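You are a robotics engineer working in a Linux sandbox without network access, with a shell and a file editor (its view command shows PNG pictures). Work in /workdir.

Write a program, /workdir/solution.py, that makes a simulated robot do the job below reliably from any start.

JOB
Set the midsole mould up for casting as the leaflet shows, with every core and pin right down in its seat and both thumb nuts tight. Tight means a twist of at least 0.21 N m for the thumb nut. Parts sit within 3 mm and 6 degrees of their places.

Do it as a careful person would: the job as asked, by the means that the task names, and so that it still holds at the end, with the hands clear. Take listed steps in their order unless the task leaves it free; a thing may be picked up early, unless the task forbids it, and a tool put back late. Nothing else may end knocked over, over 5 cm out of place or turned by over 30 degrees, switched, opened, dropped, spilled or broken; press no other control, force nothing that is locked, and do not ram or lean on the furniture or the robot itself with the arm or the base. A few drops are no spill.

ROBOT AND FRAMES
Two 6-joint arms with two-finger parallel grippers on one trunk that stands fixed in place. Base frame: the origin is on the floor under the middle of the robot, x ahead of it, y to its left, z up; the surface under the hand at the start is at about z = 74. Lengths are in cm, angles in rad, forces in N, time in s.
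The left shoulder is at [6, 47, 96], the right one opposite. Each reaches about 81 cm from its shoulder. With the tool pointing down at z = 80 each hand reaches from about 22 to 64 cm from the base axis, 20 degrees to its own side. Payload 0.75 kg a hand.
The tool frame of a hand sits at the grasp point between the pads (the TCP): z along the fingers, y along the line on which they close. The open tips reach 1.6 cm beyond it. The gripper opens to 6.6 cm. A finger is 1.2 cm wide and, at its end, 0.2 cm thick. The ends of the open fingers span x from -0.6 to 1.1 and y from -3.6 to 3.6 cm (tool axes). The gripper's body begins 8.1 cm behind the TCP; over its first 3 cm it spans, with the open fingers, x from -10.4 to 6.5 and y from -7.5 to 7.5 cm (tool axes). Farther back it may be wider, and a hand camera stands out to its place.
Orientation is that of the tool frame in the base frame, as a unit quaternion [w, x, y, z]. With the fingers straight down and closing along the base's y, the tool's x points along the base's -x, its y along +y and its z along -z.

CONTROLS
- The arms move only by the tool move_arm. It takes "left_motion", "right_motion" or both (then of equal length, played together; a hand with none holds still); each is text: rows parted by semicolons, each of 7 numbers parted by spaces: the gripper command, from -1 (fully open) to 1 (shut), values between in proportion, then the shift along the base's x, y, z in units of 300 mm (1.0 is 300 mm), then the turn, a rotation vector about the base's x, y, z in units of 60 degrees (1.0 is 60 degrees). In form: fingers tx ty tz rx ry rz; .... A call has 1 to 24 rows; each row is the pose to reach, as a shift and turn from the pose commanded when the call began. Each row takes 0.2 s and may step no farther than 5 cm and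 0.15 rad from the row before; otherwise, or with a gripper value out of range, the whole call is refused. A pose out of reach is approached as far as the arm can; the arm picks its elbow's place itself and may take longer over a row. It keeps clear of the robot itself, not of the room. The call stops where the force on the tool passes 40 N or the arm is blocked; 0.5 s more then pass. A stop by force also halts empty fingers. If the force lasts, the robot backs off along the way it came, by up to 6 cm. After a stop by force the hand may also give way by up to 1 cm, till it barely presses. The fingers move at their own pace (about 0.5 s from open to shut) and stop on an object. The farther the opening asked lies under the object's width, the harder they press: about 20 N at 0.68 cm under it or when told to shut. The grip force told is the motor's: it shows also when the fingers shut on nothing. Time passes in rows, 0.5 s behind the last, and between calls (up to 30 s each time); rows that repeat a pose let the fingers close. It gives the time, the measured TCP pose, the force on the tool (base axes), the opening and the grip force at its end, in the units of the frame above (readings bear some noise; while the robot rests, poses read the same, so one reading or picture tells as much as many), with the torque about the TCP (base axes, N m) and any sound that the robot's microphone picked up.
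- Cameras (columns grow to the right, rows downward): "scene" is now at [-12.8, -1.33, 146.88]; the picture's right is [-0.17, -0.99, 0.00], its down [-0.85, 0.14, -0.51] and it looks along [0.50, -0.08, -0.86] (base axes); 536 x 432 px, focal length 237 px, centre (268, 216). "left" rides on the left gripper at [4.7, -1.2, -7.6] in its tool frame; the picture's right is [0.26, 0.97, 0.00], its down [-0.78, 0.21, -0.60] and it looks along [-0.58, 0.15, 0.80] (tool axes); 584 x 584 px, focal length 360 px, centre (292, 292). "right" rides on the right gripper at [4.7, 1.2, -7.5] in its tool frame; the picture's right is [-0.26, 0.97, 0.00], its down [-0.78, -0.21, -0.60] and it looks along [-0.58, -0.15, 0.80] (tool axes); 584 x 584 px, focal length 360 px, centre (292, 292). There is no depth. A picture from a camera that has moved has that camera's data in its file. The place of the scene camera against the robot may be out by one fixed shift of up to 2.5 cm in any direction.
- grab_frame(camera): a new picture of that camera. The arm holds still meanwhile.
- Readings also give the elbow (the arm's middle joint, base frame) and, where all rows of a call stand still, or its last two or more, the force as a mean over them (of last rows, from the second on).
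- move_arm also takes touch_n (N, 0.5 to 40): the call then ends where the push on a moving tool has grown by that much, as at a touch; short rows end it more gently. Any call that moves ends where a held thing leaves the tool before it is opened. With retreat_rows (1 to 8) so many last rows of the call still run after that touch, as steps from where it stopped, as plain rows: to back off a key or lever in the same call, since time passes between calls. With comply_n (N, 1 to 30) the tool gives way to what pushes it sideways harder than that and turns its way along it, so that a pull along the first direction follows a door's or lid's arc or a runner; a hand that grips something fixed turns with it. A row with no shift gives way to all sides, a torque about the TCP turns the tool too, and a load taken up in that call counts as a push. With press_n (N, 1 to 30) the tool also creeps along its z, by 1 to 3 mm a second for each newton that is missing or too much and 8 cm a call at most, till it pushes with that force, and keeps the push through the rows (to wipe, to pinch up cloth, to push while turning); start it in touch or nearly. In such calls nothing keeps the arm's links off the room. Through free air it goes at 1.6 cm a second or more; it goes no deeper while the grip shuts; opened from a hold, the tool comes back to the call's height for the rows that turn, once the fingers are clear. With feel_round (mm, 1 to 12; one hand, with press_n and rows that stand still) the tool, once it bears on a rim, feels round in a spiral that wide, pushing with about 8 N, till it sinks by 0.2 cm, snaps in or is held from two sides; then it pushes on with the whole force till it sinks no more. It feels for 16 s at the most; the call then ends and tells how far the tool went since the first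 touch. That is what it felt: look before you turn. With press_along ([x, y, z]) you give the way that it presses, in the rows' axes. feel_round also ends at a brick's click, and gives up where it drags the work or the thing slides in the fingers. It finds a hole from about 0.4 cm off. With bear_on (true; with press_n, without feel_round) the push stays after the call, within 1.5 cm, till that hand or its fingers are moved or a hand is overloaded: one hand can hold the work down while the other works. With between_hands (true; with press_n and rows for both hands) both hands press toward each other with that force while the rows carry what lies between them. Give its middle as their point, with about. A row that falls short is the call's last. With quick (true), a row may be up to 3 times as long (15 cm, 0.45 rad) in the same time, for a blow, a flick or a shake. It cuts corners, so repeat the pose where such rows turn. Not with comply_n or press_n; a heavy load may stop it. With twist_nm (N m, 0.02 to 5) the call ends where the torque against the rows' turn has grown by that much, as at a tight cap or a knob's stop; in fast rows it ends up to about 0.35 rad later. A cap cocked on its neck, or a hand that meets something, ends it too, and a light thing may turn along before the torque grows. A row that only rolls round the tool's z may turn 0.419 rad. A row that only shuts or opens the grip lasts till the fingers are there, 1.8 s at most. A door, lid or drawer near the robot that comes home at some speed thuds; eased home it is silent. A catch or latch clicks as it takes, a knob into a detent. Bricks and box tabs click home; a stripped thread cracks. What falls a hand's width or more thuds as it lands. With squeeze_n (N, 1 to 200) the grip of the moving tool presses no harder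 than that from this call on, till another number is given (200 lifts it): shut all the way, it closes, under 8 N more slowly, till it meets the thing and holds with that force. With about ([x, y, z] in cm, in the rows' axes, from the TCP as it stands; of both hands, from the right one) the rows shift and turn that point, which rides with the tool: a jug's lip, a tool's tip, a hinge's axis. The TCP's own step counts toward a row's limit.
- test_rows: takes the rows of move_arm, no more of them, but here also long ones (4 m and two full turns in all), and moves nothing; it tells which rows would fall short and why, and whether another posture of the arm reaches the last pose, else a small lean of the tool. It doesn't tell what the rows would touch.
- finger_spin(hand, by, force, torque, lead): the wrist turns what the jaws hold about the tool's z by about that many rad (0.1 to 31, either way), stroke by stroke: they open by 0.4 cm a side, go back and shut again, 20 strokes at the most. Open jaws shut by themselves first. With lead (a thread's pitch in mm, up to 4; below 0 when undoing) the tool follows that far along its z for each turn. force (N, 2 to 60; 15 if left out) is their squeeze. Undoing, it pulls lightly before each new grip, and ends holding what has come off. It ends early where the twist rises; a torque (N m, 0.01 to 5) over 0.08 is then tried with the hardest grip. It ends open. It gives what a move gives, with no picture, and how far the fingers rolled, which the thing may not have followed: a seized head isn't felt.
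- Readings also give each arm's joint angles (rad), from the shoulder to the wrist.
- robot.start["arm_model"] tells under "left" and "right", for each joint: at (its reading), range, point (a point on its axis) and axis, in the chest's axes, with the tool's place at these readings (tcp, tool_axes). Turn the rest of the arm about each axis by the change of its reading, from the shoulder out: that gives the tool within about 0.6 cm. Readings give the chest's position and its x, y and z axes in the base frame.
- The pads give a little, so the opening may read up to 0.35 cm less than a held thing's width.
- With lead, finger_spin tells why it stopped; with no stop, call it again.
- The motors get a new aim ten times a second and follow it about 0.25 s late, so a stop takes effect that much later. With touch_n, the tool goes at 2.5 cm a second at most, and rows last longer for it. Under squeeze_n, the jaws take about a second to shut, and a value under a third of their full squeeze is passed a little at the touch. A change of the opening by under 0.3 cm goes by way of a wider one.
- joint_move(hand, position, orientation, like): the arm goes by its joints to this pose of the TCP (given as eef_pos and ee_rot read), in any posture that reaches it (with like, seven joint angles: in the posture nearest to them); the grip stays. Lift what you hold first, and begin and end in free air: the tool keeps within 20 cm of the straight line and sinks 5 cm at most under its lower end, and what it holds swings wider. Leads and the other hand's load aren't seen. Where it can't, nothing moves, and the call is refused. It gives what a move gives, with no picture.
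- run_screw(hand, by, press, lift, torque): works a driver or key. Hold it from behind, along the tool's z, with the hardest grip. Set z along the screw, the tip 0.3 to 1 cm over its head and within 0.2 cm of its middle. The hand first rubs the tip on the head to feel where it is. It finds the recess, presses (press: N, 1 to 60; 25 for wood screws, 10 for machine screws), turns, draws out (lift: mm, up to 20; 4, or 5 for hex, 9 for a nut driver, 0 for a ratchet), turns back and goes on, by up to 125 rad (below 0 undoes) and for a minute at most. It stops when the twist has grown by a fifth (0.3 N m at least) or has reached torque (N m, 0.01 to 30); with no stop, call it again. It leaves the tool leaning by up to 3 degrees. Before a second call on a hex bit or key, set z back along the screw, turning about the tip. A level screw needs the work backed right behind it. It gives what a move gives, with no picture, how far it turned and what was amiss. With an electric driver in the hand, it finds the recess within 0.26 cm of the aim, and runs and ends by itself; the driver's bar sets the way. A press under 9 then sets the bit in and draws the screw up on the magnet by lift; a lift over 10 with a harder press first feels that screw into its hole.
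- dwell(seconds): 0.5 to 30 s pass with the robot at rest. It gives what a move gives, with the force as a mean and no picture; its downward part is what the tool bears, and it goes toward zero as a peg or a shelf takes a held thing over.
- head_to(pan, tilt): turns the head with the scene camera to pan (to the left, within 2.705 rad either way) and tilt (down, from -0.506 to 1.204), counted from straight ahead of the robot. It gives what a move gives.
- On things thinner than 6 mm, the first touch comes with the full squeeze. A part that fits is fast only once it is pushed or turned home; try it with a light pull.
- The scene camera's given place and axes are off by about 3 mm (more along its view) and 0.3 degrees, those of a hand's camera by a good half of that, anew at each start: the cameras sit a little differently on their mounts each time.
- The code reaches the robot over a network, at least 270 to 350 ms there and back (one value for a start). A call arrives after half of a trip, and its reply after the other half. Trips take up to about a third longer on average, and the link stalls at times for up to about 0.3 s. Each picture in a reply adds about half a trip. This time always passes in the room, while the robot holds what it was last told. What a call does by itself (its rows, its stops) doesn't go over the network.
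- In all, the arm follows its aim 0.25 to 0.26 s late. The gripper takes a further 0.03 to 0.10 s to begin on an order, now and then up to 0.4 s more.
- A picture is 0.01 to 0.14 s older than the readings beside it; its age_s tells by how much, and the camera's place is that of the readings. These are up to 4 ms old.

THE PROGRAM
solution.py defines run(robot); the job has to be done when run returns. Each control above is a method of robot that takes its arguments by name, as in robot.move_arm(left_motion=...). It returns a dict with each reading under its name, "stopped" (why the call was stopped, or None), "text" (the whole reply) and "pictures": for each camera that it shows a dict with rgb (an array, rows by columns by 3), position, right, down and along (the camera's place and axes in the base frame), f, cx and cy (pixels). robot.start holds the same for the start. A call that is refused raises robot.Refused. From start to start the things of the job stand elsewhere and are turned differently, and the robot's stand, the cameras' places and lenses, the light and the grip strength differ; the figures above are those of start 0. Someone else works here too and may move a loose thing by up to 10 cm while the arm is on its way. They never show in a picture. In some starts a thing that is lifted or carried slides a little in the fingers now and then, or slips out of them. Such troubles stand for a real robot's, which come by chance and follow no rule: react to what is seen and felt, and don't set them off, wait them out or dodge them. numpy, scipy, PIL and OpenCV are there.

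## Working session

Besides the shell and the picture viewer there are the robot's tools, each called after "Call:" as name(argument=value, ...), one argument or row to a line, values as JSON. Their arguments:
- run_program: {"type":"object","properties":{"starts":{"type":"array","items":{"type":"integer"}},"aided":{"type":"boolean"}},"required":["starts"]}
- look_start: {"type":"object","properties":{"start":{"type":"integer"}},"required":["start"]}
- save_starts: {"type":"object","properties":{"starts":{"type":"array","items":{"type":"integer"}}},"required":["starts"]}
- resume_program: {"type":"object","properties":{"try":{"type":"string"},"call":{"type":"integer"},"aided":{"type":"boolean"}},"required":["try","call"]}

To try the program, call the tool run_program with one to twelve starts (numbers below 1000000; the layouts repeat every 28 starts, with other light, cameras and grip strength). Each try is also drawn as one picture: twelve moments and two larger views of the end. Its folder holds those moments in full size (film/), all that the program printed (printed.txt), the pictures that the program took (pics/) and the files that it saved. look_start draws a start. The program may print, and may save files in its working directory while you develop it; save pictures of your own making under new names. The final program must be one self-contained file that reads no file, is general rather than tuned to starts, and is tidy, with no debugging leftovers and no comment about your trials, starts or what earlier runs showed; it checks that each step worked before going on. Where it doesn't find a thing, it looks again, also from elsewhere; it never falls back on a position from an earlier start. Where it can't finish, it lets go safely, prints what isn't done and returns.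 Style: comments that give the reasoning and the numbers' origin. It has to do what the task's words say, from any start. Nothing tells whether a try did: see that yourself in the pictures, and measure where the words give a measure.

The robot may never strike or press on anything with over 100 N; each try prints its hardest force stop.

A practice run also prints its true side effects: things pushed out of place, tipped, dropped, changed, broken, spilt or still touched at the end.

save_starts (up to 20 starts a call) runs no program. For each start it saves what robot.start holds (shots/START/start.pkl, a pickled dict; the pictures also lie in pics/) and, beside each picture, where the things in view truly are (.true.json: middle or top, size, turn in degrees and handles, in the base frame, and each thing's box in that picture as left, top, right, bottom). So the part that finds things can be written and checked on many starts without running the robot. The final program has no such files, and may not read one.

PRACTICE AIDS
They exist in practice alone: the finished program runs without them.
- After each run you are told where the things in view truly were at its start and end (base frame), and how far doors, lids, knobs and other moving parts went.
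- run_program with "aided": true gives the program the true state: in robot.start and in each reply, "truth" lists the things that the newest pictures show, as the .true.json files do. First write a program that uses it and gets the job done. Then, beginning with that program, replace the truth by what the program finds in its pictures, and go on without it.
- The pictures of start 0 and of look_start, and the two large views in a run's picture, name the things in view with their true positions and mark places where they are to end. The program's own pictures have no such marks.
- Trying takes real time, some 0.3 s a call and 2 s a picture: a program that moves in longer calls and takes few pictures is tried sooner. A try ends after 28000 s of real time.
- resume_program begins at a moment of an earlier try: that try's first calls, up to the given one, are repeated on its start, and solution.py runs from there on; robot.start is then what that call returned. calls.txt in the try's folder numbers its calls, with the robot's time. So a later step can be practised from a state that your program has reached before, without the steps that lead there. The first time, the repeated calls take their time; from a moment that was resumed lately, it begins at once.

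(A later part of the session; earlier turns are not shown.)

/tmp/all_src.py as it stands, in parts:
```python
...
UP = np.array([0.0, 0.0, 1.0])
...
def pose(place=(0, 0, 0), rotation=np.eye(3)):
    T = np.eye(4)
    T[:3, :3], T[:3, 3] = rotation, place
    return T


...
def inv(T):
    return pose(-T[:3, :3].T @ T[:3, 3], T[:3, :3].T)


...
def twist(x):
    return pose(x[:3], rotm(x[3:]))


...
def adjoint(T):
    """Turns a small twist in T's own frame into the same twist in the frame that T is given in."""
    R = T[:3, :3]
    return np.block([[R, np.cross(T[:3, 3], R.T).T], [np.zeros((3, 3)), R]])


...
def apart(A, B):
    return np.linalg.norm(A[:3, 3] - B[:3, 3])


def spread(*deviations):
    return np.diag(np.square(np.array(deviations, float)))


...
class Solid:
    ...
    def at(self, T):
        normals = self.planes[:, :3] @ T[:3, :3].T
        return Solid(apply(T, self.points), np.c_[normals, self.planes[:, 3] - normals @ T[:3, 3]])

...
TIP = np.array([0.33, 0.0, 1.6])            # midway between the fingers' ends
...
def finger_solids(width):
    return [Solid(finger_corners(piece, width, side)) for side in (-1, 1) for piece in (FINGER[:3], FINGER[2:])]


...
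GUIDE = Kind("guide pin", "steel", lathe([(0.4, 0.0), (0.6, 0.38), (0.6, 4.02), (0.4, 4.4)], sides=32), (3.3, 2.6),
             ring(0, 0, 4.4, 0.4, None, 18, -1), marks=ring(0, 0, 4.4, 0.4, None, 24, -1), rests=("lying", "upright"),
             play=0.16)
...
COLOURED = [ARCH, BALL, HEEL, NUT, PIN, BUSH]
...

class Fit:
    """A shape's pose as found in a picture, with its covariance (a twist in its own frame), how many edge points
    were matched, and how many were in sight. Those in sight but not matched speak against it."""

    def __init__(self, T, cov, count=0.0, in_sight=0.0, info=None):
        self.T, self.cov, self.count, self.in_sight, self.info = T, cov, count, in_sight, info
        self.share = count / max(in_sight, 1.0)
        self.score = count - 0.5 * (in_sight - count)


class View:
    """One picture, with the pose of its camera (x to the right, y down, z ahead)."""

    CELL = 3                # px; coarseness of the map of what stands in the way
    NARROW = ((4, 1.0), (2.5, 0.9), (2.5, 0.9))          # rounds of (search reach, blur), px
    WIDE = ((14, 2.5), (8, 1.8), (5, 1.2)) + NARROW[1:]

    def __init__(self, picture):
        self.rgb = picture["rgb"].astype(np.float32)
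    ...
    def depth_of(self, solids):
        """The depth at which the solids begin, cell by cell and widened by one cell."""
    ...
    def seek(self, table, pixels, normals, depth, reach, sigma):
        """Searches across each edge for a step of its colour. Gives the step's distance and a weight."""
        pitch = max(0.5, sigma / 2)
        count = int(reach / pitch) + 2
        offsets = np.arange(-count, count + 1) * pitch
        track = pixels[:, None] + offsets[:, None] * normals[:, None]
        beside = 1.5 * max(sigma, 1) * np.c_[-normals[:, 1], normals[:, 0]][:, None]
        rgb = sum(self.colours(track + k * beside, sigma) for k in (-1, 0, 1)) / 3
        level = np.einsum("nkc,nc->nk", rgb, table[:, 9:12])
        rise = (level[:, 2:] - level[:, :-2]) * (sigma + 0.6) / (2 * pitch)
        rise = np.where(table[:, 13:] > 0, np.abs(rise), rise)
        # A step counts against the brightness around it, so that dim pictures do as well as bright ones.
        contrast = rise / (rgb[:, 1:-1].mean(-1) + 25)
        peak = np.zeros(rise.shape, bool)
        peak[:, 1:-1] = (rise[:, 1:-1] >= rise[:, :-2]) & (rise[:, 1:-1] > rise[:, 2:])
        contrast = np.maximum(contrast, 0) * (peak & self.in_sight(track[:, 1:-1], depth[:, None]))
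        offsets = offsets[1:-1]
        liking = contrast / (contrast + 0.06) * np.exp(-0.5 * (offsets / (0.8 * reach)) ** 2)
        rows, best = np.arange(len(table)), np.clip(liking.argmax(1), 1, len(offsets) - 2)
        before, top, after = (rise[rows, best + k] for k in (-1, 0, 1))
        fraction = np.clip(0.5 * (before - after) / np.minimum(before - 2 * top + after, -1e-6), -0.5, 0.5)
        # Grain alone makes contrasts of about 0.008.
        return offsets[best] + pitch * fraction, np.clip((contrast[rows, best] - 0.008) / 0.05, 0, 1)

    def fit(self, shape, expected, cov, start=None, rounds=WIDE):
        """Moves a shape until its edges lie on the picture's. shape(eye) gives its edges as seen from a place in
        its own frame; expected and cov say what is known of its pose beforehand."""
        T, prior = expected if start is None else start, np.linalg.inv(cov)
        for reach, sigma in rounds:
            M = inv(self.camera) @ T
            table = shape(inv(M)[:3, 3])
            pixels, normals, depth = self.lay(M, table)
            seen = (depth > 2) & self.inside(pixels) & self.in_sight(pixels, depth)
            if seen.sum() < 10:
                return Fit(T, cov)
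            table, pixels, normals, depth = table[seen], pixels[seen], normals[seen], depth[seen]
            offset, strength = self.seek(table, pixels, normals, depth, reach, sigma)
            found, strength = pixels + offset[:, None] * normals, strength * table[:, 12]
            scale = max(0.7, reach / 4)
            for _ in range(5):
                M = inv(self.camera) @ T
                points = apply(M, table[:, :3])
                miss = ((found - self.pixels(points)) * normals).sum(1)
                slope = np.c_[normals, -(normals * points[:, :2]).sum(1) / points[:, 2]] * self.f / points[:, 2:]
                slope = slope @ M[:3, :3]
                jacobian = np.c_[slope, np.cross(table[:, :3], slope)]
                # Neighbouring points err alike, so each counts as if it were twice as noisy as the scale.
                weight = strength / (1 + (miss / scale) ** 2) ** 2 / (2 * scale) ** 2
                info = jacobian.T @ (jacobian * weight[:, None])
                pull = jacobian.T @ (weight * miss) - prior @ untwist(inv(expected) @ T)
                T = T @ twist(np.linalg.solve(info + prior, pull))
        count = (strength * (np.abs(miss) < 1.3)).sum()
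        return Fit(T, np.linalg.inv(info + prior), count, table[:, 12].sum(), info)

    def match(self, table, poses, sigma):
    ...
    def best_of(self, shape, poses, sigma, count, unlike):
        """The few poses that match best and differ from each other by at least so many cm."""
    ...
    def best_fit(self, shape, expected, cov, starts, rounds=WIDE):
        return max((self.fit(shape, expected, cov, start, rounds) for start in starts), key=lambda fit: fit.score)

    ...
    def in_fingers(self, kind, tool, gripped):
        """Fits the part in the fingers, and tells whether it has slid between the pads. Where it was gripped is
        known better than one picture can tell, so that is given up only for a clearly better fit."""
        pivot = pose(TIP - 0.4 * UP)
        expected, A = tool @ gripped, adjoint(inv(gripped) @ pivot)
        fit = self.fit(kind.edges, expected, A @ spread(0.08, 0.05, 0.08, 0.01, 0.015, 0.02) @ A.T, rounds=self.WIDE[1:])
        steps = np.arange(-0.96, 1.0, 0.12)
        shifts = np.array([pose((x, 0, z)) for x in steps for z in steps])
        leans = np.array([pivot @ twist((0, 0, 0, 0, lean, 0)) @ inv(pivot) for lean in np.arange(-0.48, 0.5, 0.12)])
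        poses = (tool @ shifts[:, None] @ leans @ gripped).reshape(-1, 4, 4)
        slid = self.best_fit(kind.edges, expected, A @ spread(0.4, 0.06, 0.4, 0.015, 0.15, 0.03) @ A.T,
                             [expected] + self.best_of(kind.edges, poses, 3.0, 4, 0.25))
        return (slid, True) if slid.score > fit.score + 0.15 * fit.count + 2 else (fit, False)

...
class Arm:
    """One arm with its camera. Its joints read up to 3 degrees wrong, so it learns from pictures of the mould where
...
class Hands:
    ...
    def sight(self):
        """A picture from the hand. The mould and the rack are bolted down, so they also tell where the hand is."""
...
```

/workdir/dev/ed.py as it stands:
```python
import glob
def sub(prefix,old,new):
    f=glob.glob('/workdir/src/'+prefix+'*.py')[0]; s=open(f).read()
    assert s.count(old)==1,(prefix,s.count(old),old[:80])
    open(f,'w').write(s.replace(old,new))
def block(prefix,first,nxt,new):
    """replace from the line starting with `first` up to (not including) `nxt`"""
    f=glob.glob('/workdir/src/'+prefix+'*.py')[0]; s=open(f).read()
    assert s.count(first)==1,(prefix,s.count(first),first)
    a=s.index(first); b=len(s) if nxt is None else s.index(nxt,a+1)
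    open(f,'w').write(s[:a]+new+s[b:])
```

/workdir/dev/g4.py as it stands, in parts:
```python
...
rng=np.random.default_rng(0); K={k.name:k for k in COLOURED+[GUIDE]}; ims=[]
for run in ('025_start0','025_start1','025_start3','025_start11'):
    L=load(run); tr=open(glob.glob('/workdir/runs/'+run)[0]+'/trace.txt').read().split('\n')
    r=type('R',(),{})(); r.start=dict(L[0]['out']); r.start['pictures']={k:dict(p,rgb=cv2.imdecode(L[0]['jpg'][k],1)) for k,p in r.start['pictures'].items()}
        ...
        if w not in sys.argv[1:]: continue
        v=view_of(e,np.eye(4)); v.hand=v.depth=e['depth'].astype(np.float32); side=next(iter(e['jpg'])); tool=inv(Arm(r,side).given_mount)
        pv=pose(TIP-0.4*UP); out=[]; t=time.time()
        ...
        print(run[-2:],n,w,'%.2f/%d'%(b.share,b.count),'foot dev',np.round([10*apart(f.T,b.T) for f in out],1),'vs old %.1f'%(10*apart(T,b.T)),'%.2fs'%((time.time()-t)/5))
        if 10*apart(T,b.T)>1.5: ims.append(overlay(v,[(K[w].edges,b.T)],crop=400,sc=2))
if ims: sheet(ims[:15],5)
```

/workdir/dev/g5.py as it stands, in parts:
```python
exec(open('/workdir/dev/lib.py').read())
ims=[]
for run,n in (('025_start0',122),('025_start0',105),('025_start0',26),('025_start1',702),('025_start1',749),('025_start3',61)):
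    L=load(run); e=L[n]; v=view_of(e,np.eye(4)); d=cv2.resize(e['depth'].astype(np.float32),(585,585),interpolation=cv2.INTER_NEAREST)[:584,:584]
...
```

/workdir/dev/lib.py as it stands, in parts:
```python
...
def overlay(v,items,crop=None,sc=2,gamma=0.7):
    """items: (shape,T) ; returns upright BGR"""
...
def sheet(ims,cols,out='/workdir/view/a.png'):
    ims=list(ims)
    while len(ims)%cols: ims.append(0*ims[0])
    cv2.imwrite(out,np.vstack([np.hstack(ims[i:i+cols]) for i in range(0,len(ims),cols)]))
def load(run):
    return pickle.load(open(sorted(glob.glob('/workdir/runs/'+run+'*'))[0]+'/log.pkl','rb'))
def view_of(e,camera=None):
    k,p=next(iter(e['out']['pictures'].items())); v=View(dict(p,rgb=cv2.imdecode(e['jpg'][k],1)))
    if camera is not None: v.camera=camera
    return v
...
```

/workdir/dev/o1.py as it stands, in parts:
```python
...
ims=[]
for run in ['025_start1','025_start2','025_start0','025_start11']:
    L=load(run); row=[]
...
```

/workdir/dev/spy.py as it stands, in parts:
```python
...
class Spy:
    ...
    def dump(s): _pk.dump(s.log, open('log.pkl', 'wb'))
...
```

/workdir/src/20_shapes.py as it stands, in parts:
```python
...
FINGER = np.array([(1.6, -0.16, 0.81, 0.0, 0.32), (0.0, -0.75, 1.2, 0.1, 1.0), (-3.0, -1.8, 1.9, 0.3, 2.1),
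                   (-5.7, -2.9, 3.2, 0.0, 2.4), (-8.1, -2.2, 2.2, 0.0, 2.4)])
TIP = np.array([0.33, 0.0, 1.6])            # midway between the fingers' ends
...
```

View /workdir/view/a.png

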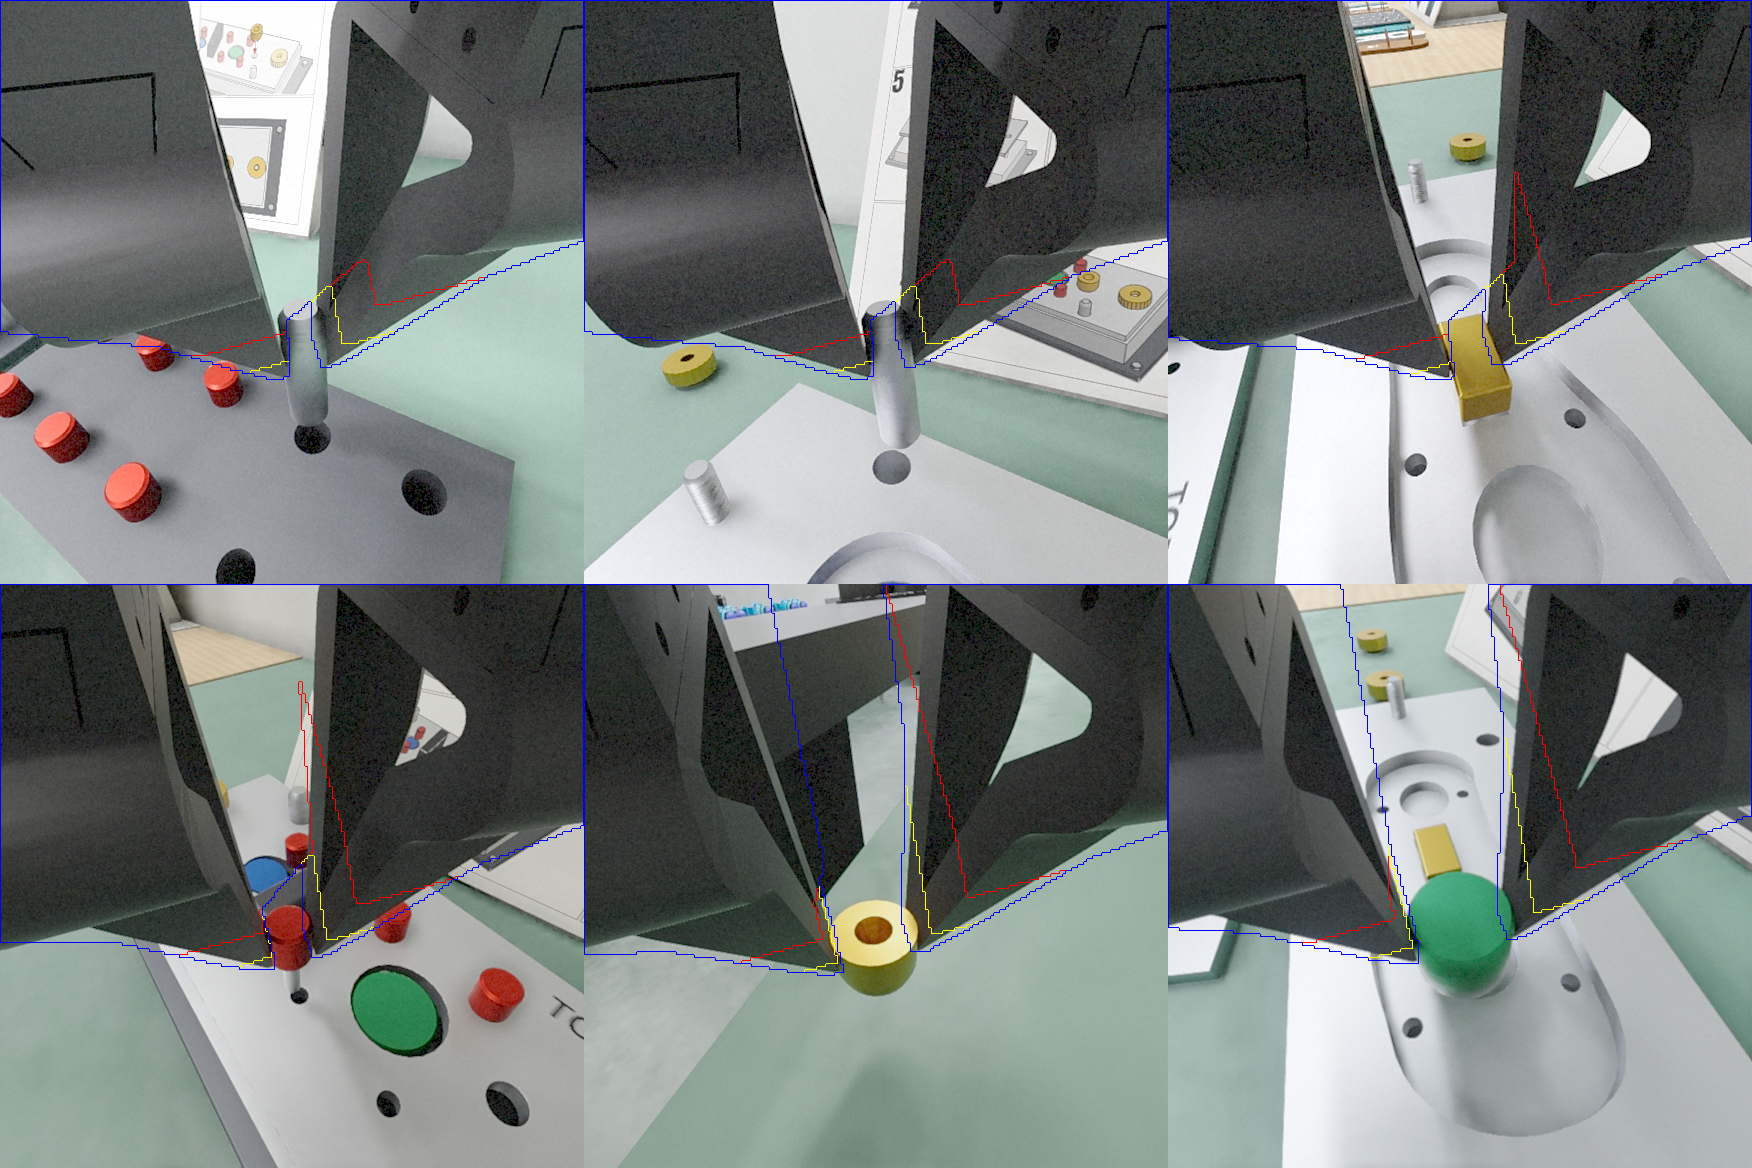

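```bash
cd /workdir; python3 - <<'E'
exec(open('/workdir/dev/ed.py').read())
sub('20','(-5.7, -2.9, 3.2, 0.0, 2.4), (-8.1, -2.2, 2.2, 0.0, 2.4)','(-5.7, -2.9, 3.2, 0.6, 2.4), (-8.1, -2.2, 2.2, 0.6, 2.4)')
s=open('dev/g4.py').read()
s=s.replace("v.hand=v.depth=e['depth'].astype(np.float32); ","").replace("        pv=pose","        wd=[x['out'][side+'_width'] for x in L[:n] if side+'_width' in x['out']][-1]; v.hand=v.depth=v.depth_of([s.at(tool) for s in finger_solids(wd)])\n        pv=pose")
s=s.replace("if 10*apart(T,b.T)>1.5: ims.append(overlay(v,[(K[w].edges,b.T)],crop=400,sc=2))","wo=max(out,key=lambda f:apart(f.T,b.T))\n        if 10*apart(wo.T,b.T)>2.5: ims+=[overlay(v,[(K[w].edges,f.T)],crop=400,sc=2)[:,100:300] for f in (b,wo)]").replace("ims[:15],5","ims[:30],10")
open('dev/g4.py','w').write(s)
E
python3 dev/g4.py "guide pin"
```

```text
t0 102 guide pin 0.94/83 foot dev [0.  0.2 0.2 0.1 0.1] vs old 6.1 0.29s
t0 105 guide pin 0.74/63 foot dev [0.  1.4 1.1 5.  0.1] vs old 2.3 0.21s
t0 107 guide pin 0.82/72 foot dev [7.5 7.4 8.  6.9 0. ] vs old 5.8 0.28s
t0 122 guide pin 0.75/56 foot dev [ 0.   0.4 13.7  0.7 14.2] vs old 6.0 0.31s
t0 125 guide pin 0.71/54 foot dev [0.  7.9 9.9 8.9 8.5] vs old 6.0 0.32s
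t0 147 guide pin 0.95/69 foot dev [0.  0.1 0.  0.1 0.2] vs old 0.0 0.30s
t0 150 guide pin 0.85/61 foot dev [0.2 0.1 0.  0.4 0. ] vs old 0.4 0.29s
t1 91 guide pin 0.87/73 foot dev [5.4 0.  0.  0.1 6.3] vs old 0.7 0.34s
t1 94 guide pin 0.86/70 foot dev [2.7 0.  0.1 0.3 2.7] vs old 0.5 0.35s
t1 96 guide pin 0.79/67 foot dev [0.3 3.3 1.4 0.  0. ] vs old 0.2 0.35s
t1 106 guide pin 0.69/57 foot dev [2.6 7.2 0.  4.  1.6] vs old 2.4 0.33s
t1 125 guide pin 0.76/55 foot dev [0.9 3.2 0.  0.5 9. ] vs old 0.8 0.31s
t1 128 guide pin 0.73/53 foot dev [0.  2.2 1.8 5.9 2.2] vs old 0.3 0.31s
t1 148 guide pin 0.91/63 foot dev [7.2 7.7 0.  3.1 0.3] vs old 1.5 0.31s
t1 151 guide pin 0.75/53 foot dev [0.4 1.6 0.  1.1 0.4] vs old 1.5 0.32s
t3 145 guide pin 0.93/63 foot dev [0.1 6.7 0.1 0.  0. ] vs old 7.3 0.33s
t3 148 guide pin 0.55/40 foot dev [2.6 1.8 0.  5.9 1.7] vs old 0.2 0.32s
11 128 guide pin 0.85/75 foot dev [0.  0.2 0.  1.  0.2] vs old 0.1 0.36s
11 131 guide pin 0.86/74 foot dev [0.1 0.  8.3 1.2 0. ] vs old 0.1 0.36s
11 133 guide pin 0.87/74 foot dev [0.  0.2 7.7 0.1 0.1] vs old 0.2 0.37s
11 143 guide pin 0.85/72 foot dev [ 0.   0.   0.3 10.1  3.5] vs old 0.5 0.33s
11 147 guide pin 0.98/81 foot dev [0.  0.  0.  4.9 0.1] vs old 0.1 0.37s
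11 149 guide pin 0.98/81 foot dev [4.4 0.2 0.2 0.1 0. ] vs old 0.2 0.40s
11 159 guide pin 0.94/79 foot dev [0.  0.  0.1 0.1 0.9] vs old 0.3 0.32s
11 162 guide pin 0.83/69 foot dev [2.1 0.  2.1 0.3 2.1] vs old 2.1 0.33s
11 164 guide pin 0.80/66 foot dev [2.6 0.  3.  2.3 0.1] vs old 0.1 0.28s
11 192 guide pin 0.97/79 foot dev [0.1 0.2 0.3 0.  0.1] vs old 0.3 0.27s
11 195 guide pin 0.94/76 foot dev [2.9 0.1 0.9 0.  3.1] vs old 0.7 0.23s
11 216 guide pin 0.75/47 foot dev [0.1 0.4 0.  0.1 0. ] vs old 1.3 0.27s
11 218 guide pin 0.62/35 foot dev [2.4 0.6 4.3 0.  5.5] vs old 1.2 0.27s
11 220 guide pin 0.79/48 foot dev [7.3 5.3 0.  7.1 5.7] vs old 5.1 0.27s
```

View /workdir/view/a.png

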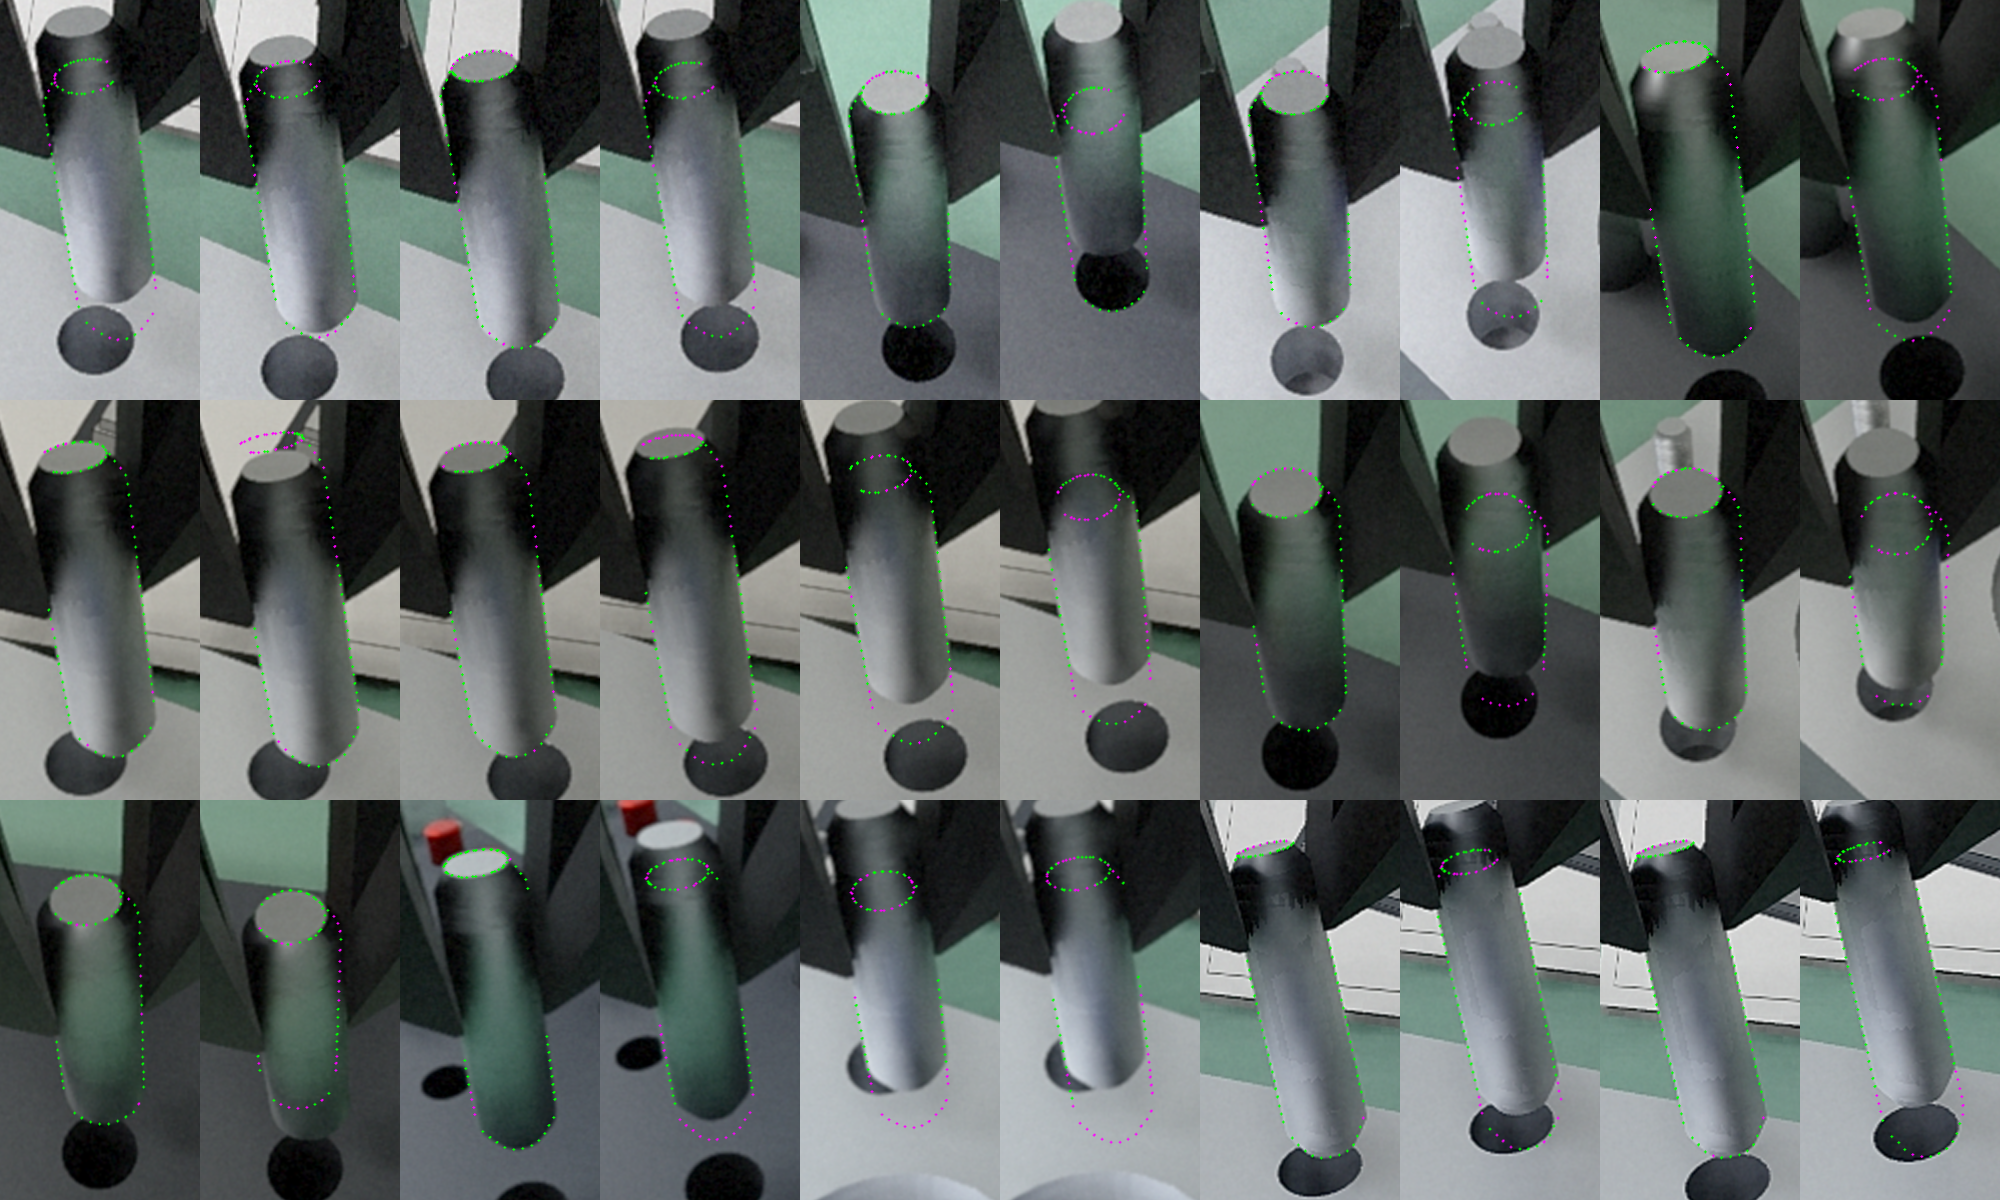

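```bash
cd /workdir; python3 - <<'E'
exec(open('/workdir/dev/ed.py').read())
block('30','class Fit:','class View:','''class Fit:
    """A shape's pose as found in a picture, with its covariance (a twist in its own frame), how many edge points
    were matched, and how many were in sight. The score tells rival fits apart."""

    def __init__(self, T, cov, count=0.0, in_sight=0.0, score=0.0, info=None):
        self.T, self.cov, self.count, self.in_sight, self.score, self.info = T, cov, count, in_sight, score, info
        self.share = count / max(in_sight, 1.0)


''')
sub('30','''Gives the step's distance and a weight."""''','''Gives the step's distance and its contrast."""''')
sub('30','''        # Grain alone makes contrasts of about 0.008.
        return offsets[best] + pitch * fraction, np.clip((contrast[rows, best] - 0.008) / 0.05, 0, 1)
''','''        # Mere shading rises just as much some pixels to either side.
        shading = np.minimum(*(rise[rows, np.clip(best + k, 0, len(offsets) - 1)] for k in (-5, 5)))
        sharp = np.clip(1 - shading / np.maximum(top, 1e-6), 0, 1)
        return offsets[best] + pitch * fraction, contrast[rows, best] * sharp
''')
sub('30','''            offset, strength = self.seek(table, pixels, normals, depth, reach, sigma)
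            found, strength = pixels + offset[:, None] * normals, strength * table[:, 12]
''','''            offset, contrast = self.seek(table, pixels, normals, depth, reach, sigma)
            # Grain alone makes contrasts of about 0.008.
            found, strength = pixels + offset[:, None] * normals, np.clip((contrast - 0.008) / 0.05, 0, 1) * table[:, 12]
''')
sub('30','''        count = (strength * (np.abs(miss) < 1.3)).sum()
        return Fit(T, np.linalg.inv(info + prior), count, table[:, 12].sum(), info)
''','''        matched = np.abs(miss) < 1.3
        return Fit(T, np.linalg.inv(info + prior), strength @ matched, table[:, 12].sum(),
                   (matched * contrast / (contrast + 0.1) - 0.2) @ table[:, 12], info)
''')
sub('30','fit.score + 0.15 * fit.count + 2','fit.score + 0.06 * fit.in_sight + 1')
s=open('dev/lib.py').read().replace("ww>0.3","ww>0.023"); open('dev/lib.py','w').write(s)
E
cat > dev/g6.py <<'E'
exec(open('/workdir/dev/lib.py').read())
K={k.name:k for k in COLOURED+[GUIDE]}; D=[]
for run in ('025_start0','025_start1','025_start2','025_start3','025_start11'):
    L=load(run); tr=open(glob.glob('/workdir/runs/'+run)[0]+'/trace.txt').read().split('\n')
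    r=type('R',(),{})(); r.start=dict(L[0]['out']); r.start['pictures']={k:dict(p,rgb=cv2.imdecode(L[0]['jpg'][k],1)) for k,p in r.start['pictures'].items()}
    for l in tr:
        if '   load ' not in l: continue
        n=int(l.split()[0]); e=L[n]; w,T=e['fits'][-1]
        if w not in K: continue
        v=view_of(e,np.eye(4)); side=next(iter(e['jpg'])); tool=inv(Arm(r,side).given_mount)
        wd=[x['out'][side+'_width'] for x in L[:n] if side+'_width' in x['out']][-1]; v.hand=v.depth=v.depth_of([s.at(tool) for s in finger_solids(wd)])
        if w=='guide pin':
            T=max((v.in_fingers(GUIDE,tool,inv(tool)@T@pose((0,0,z)))[0] for z in (0,0.3,0.6,0.9)),key=lambda f:f.score).T
            for _ in range(2): T=v.in_fingers(GUIDE,tool,inv(tool)@T)[0].T
        v.blurs={}; v.rgb=np.uint8(v.rgb); del v.cells
        D.append(dict(v=v,kind=w,T=T,tool=tool,name=run[-2:]+' %d'%n))
pickle.dump(D,open('/tmp/loads.pkl','wb')); ims=[]
for d in D:
    if d['kind']=='guide pin':
        d['v'].rgb=np.float32(d['v'].rgb); im=cv2.resize(overlay(d['v'],[(GUIDE.edges,d['T'])],crop=400,sc=2)[:,120:280],None,fx=0.9,fy=0.9); cv2.putText(im,d['name'],(3,350),0,0.5,(0,255,255)); ims.append(im)
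sheet(ims,13)
E
python3 dev/g6.py
```

```text
(no output)
```

View /workdir/view/a.png

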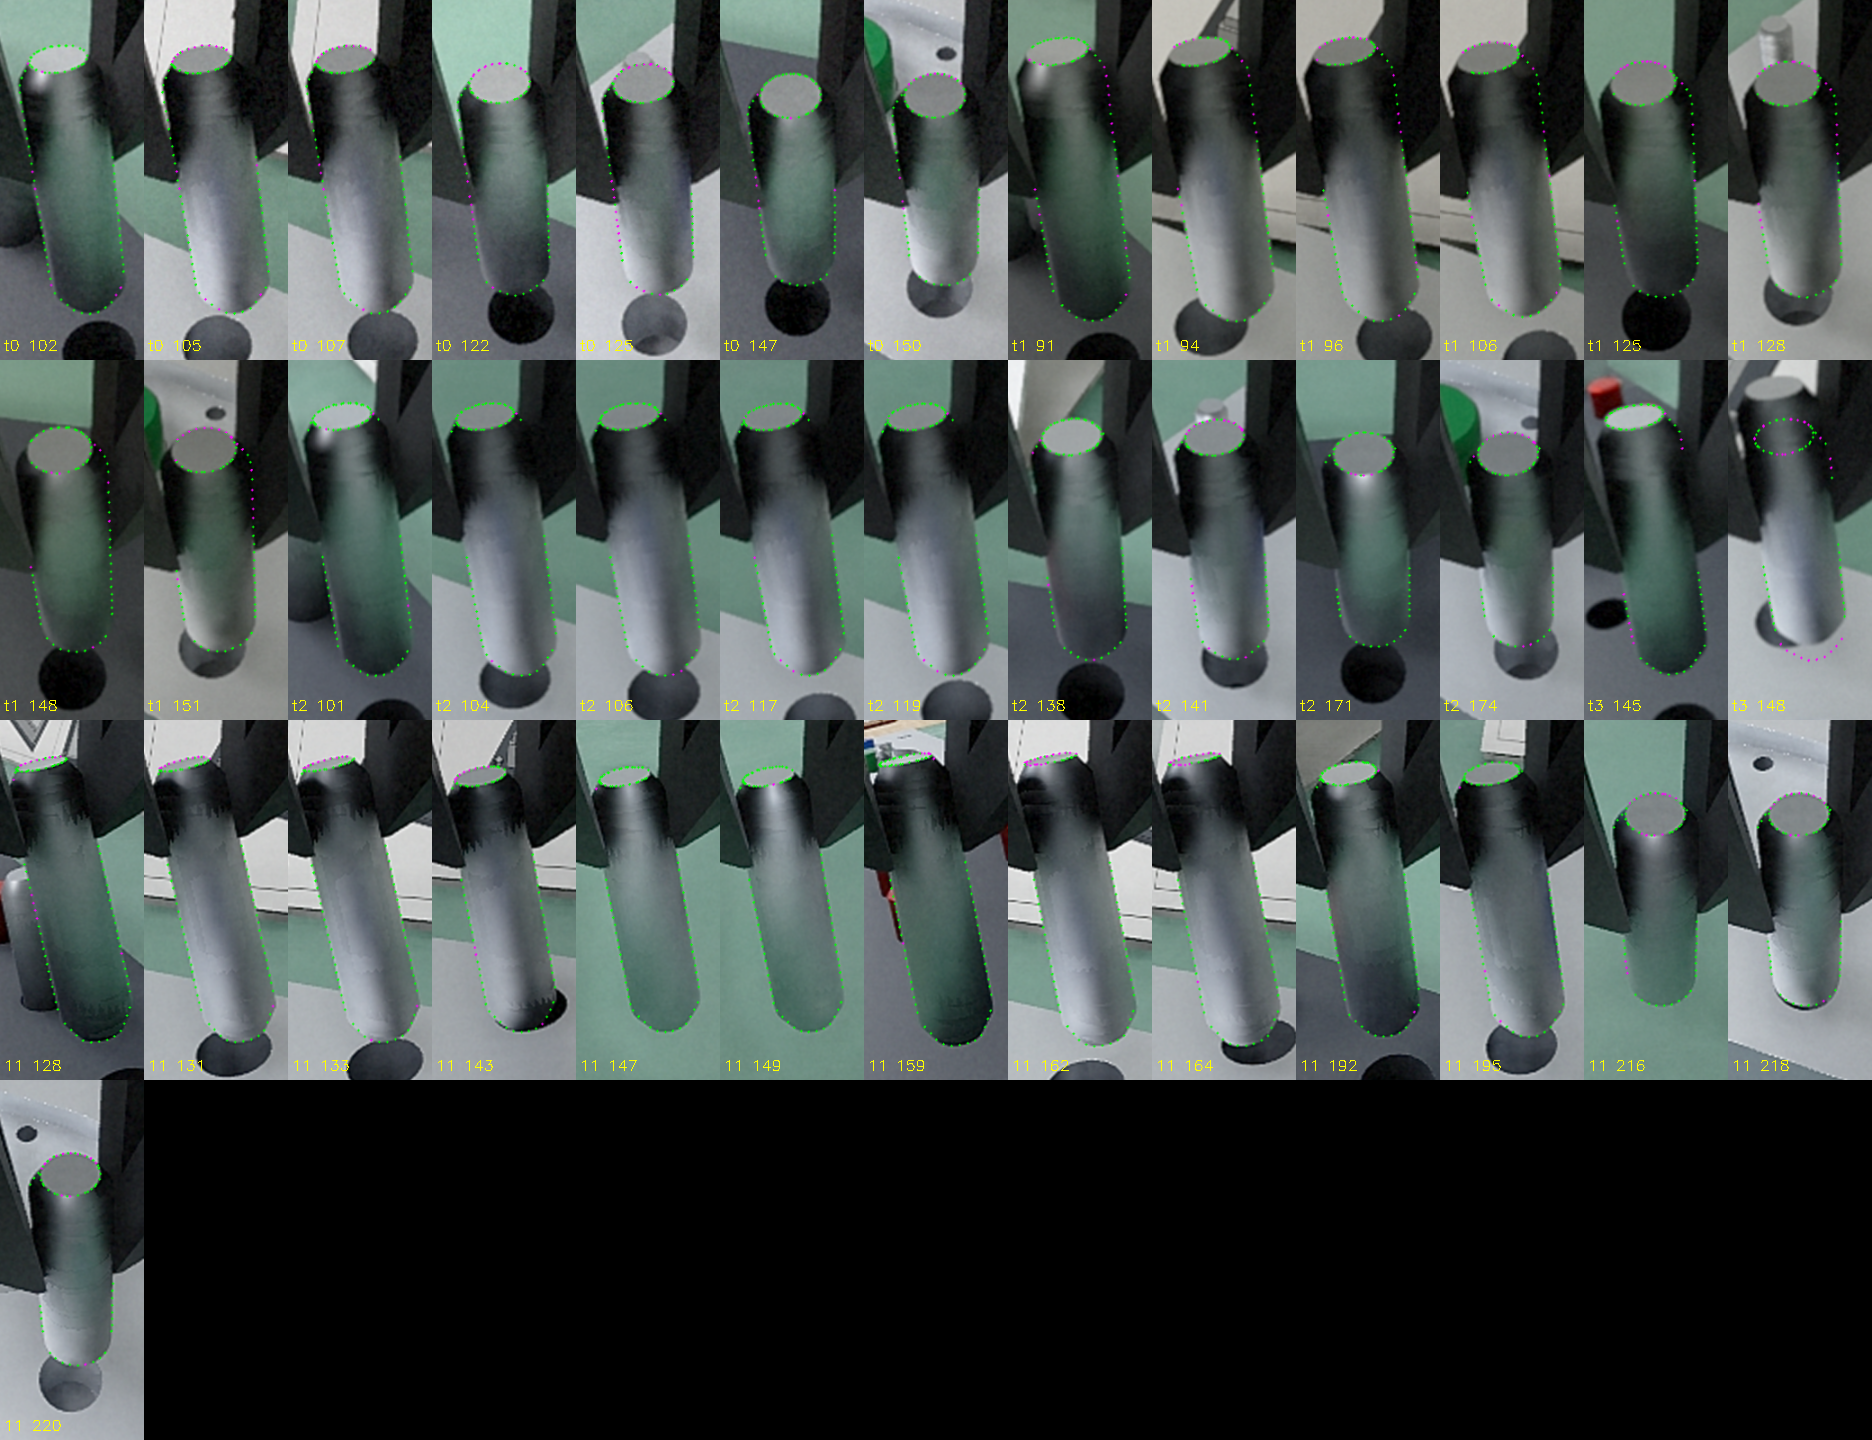

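```bash
cd /workdir; cat > dev/g7.py <<'E'
exec(open('/workdir/dev/lib.py').read())
K={k.name:k for k in COLOURED+[GUIDE]}; D=pickle.load(open('/tmp/loads.pkl','rb')); rng=np.random.default_rng(1); R={}
pv=pose(TIP-0.4*UP)
for i,d in enumerate(D):
    if d['kind']!='guide pin' and i%3: continue
    v=d['v']; v.rgb=np.float32(v.rgb); g0=inv(d['tool'])@d['T']; row=[]
    for g in (pose(rng.normal(0,.06,3)*[1,0,1])@g0, g0@pose((0,0,rng.choice([-.4,.4]))), pv@twist((0,0,0,0,rng.choice([-.2,.2]),0))@inv(pv)@g0):
        f,s=v.in_fingers(K[d['kind']],d['tool'],g); row+=[s,10*np.linalg.norm((inv(d['T'])@f.T)[:2,3]),10*abs((inv(d['T'])@f.T)[2,3])]
    R.setdefault(d['kind'],[]).append(row+[f.share]); v.blurs={}
for k,r in R.items():
    r=np.array(r); print(k,len(r),'slid',r[:,0:9:3].mean(0),'lat mean',r[:,1:9:3].mean(0),'max',r[:,1:9:3].max(0),'ax max',r[:,2:9:3].max(0),'share min %.2f'%r[:,9].min())
E
python3 dev/g7.py
```

```text
arch core 5 slid [0.2 1.  1. ] lat mean [0.236 0.706 1.14 ] max [0.653 2.301 2.382] ax max [0.291 0.94  2.091] share min 0.82
ball core 3 slid [0. 1. 1.] lat mean [0.131 0.26  0.241] max [0.281 0.481 0.448] ax max [0.247 0.404 0.361] share min 0.78
guide pin 40 slid [0.025 0.6   0.9  ] lat mean [0.171 0.445 1.326] max [0.722 2.694 7.243] ax max [0.44  7.679 2.147] share min 0.24
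thumb nut 9 slid [0. 1. 1.] lat mean [0.287 0.349 0.248] max [0.616 0.833 0.682] ax max [0.531 0.471 0.396] share min 0.91
core pin 12 slid [0.    1.    0.917] lat mean [0.433 0.664 1.783] max [1.049 1.585 5.547] ax max [0.985 1.775 1.343] share min 0.48
heel core 6 slid [0.167 1.    1.   ] lat mean [0.37  0.34  0.528] max [1.015 0.625 1.09 ] ax max [0.412 0.331 0.437] share min 0.79
sprue bush 3 slid [0. 1. 1.] lat mean [0.108 0.027 0.207] max [0.159 0.045 0.414] ax max [0.067 0.124 0.234] share min 0.85
```

```bash
cd /workdir; cat > /tmp/t.py <<'E'
exec(open('/workdir/dev/lib.py').read())
import time
K={k.name:k for k in COLOURED+[GUIDE]}; D=[d for d in pickle.load(open('/tmp/loads.pkl','rb')) if d['kind']=='guide pin' and d['name']!='t3 148']
pv=pose(TIP-0.4*UP)
def trial(self,kind,tool,gripped,sig,cnt,rounds,unlike):
        pivot = pose(TIP - 0.4 * UP)
        expected, A = tool @ gripped, adjoint(inv(gripped) @ pivot)
        fit = self.fit(kind.edges, expected, A @ spread(0.08, 0.05, 0.08, 0.01, 0.015, 0.02) @ A.T, rounds=self.WIDE[1:])
        steps = np.arange(-0.96, 1.0, 0.12)
        shifts = np.array([pose((x, 0, z)) for x in steps for z in steps])
        leans = np.array([pivot @ twist((0, 0, 0, 0, lean, 0)) @ inv(pivot) for lean in np.arange(-0.48, 0.5, 0.12)])
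        poses = (tool @ shifts[:, None] @ leans @ gripped).reshape(-1, 4, 4)
        slid = self.best_fit(kind.edges, expected, A @ spread(0.4, 0.06, 0.4, 0.015, 0.15, 0.03) @ A.T,
                             [expected] + self.best_of(kind.edges, poses, sig, cnt, unlike),rounds)
        return fit,slid
for cfg in [(3,4,View.WIDE,.25),(3,4,View.WIDE[2:],.25),(2,4,View.WIDE[2:],.25),(2,8,View.WIDE[2:],.25),(1.5,6,View.WIDE[2:],.25)]:
  rng=np.random.default_rng(1); R=[]; t=time.time()
  for d in D:
    v=d['v']; v.rgb=np.float32(v.rgb); g0=inv(d['tool'])@d['T']; row=[]
    for g in ( g0@pose((0,0,rng.choice([-.4,.4]))), pv@twist((0,0,0,0,rng.choice([-.2,.2]),0))@inv(pv)@g0):
        f,s=trial(v,GUIDE,d['tool'],g,*cfg); row+=[(s.score-f.score)/f.in_sight,10*np.linalg.norm((inv(d['T'])@s.T)[:2,3]),10*abs((inv(d['T'])@s.T)[2,3])]
    R.append(row); v.blurs={}
  r=np.array(R); print(cfg[0],cfg[1],len(cfg[2]),'gain>0.075',(r[:,::3]>0.075).mean(0),'lat>1.5',(r[:,1::3]>1.5).mean(0),'ax>1.5',(r[:,2::3]>1.5).mean(0),'%.2f'%((time.time()-t)/78))
E
python3 /tmp/t.py
```

```text
3 4 5 gain>0.075 [0.667 0.872] lat>1.5 [0.41  0.308] ax>1.5 [0.513 0.128] 0.26
3 4 3 gain>0.075 [0.41  0.769] lat>1.5 [0.308 0.487] ax>1.5 [0.615 0.359] 0.21
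2 4 3 gain>0.075 [0.769 0.897] lat>1.5 [0.077 0.231] ax>1.5 [0.256 0.205] 0.21
2 8 3 gain>0.075 [0.872 0.974] lat>1.5 [0.051 0.205] ax>1.5 [0.154 0.179] 0.32
1.5 6 3 gain>0.075 [0.923 0.974] lat>1.5 [0.026 0.154] ax>1.5 [0.103 0.128] 0.25
```

```bash
cd /workdir; sed -i 's/^for cfg in .*/for cfg in [(1.5,8,View.WIDE[2:],.15),(1.2,6,View.WIDE[2:],.25),(1.0,6,View.NARROW,.25),(1.0,8,View.WIDE[2:],.15)]:/' /tmp/t.py; python3 /tmp/t.py
```

```text
1.5 8 3 gain>0.075 [0.923 1.   ] lat>1.5 [0.026 0.103] ax>1.5 [0.103 0.128] 0.24
1.2 6 3 gain>0.075 [0.949 1.   ] lat>1.5 [0.    0.077] ax>1.5 [0.077 0.077] 0.22
1.0 6 3 gain>0.075 [0.949 1.   ] lat>1.5 [0.    0.026] ax>1.5 [0.051 0.026] 0.25
1.0 8 3 gain>0.075 [0.974 1.   ] lat>1.5 [0.026 0.   ] ax>1.5 [0.026 0.   ] 0.23
```

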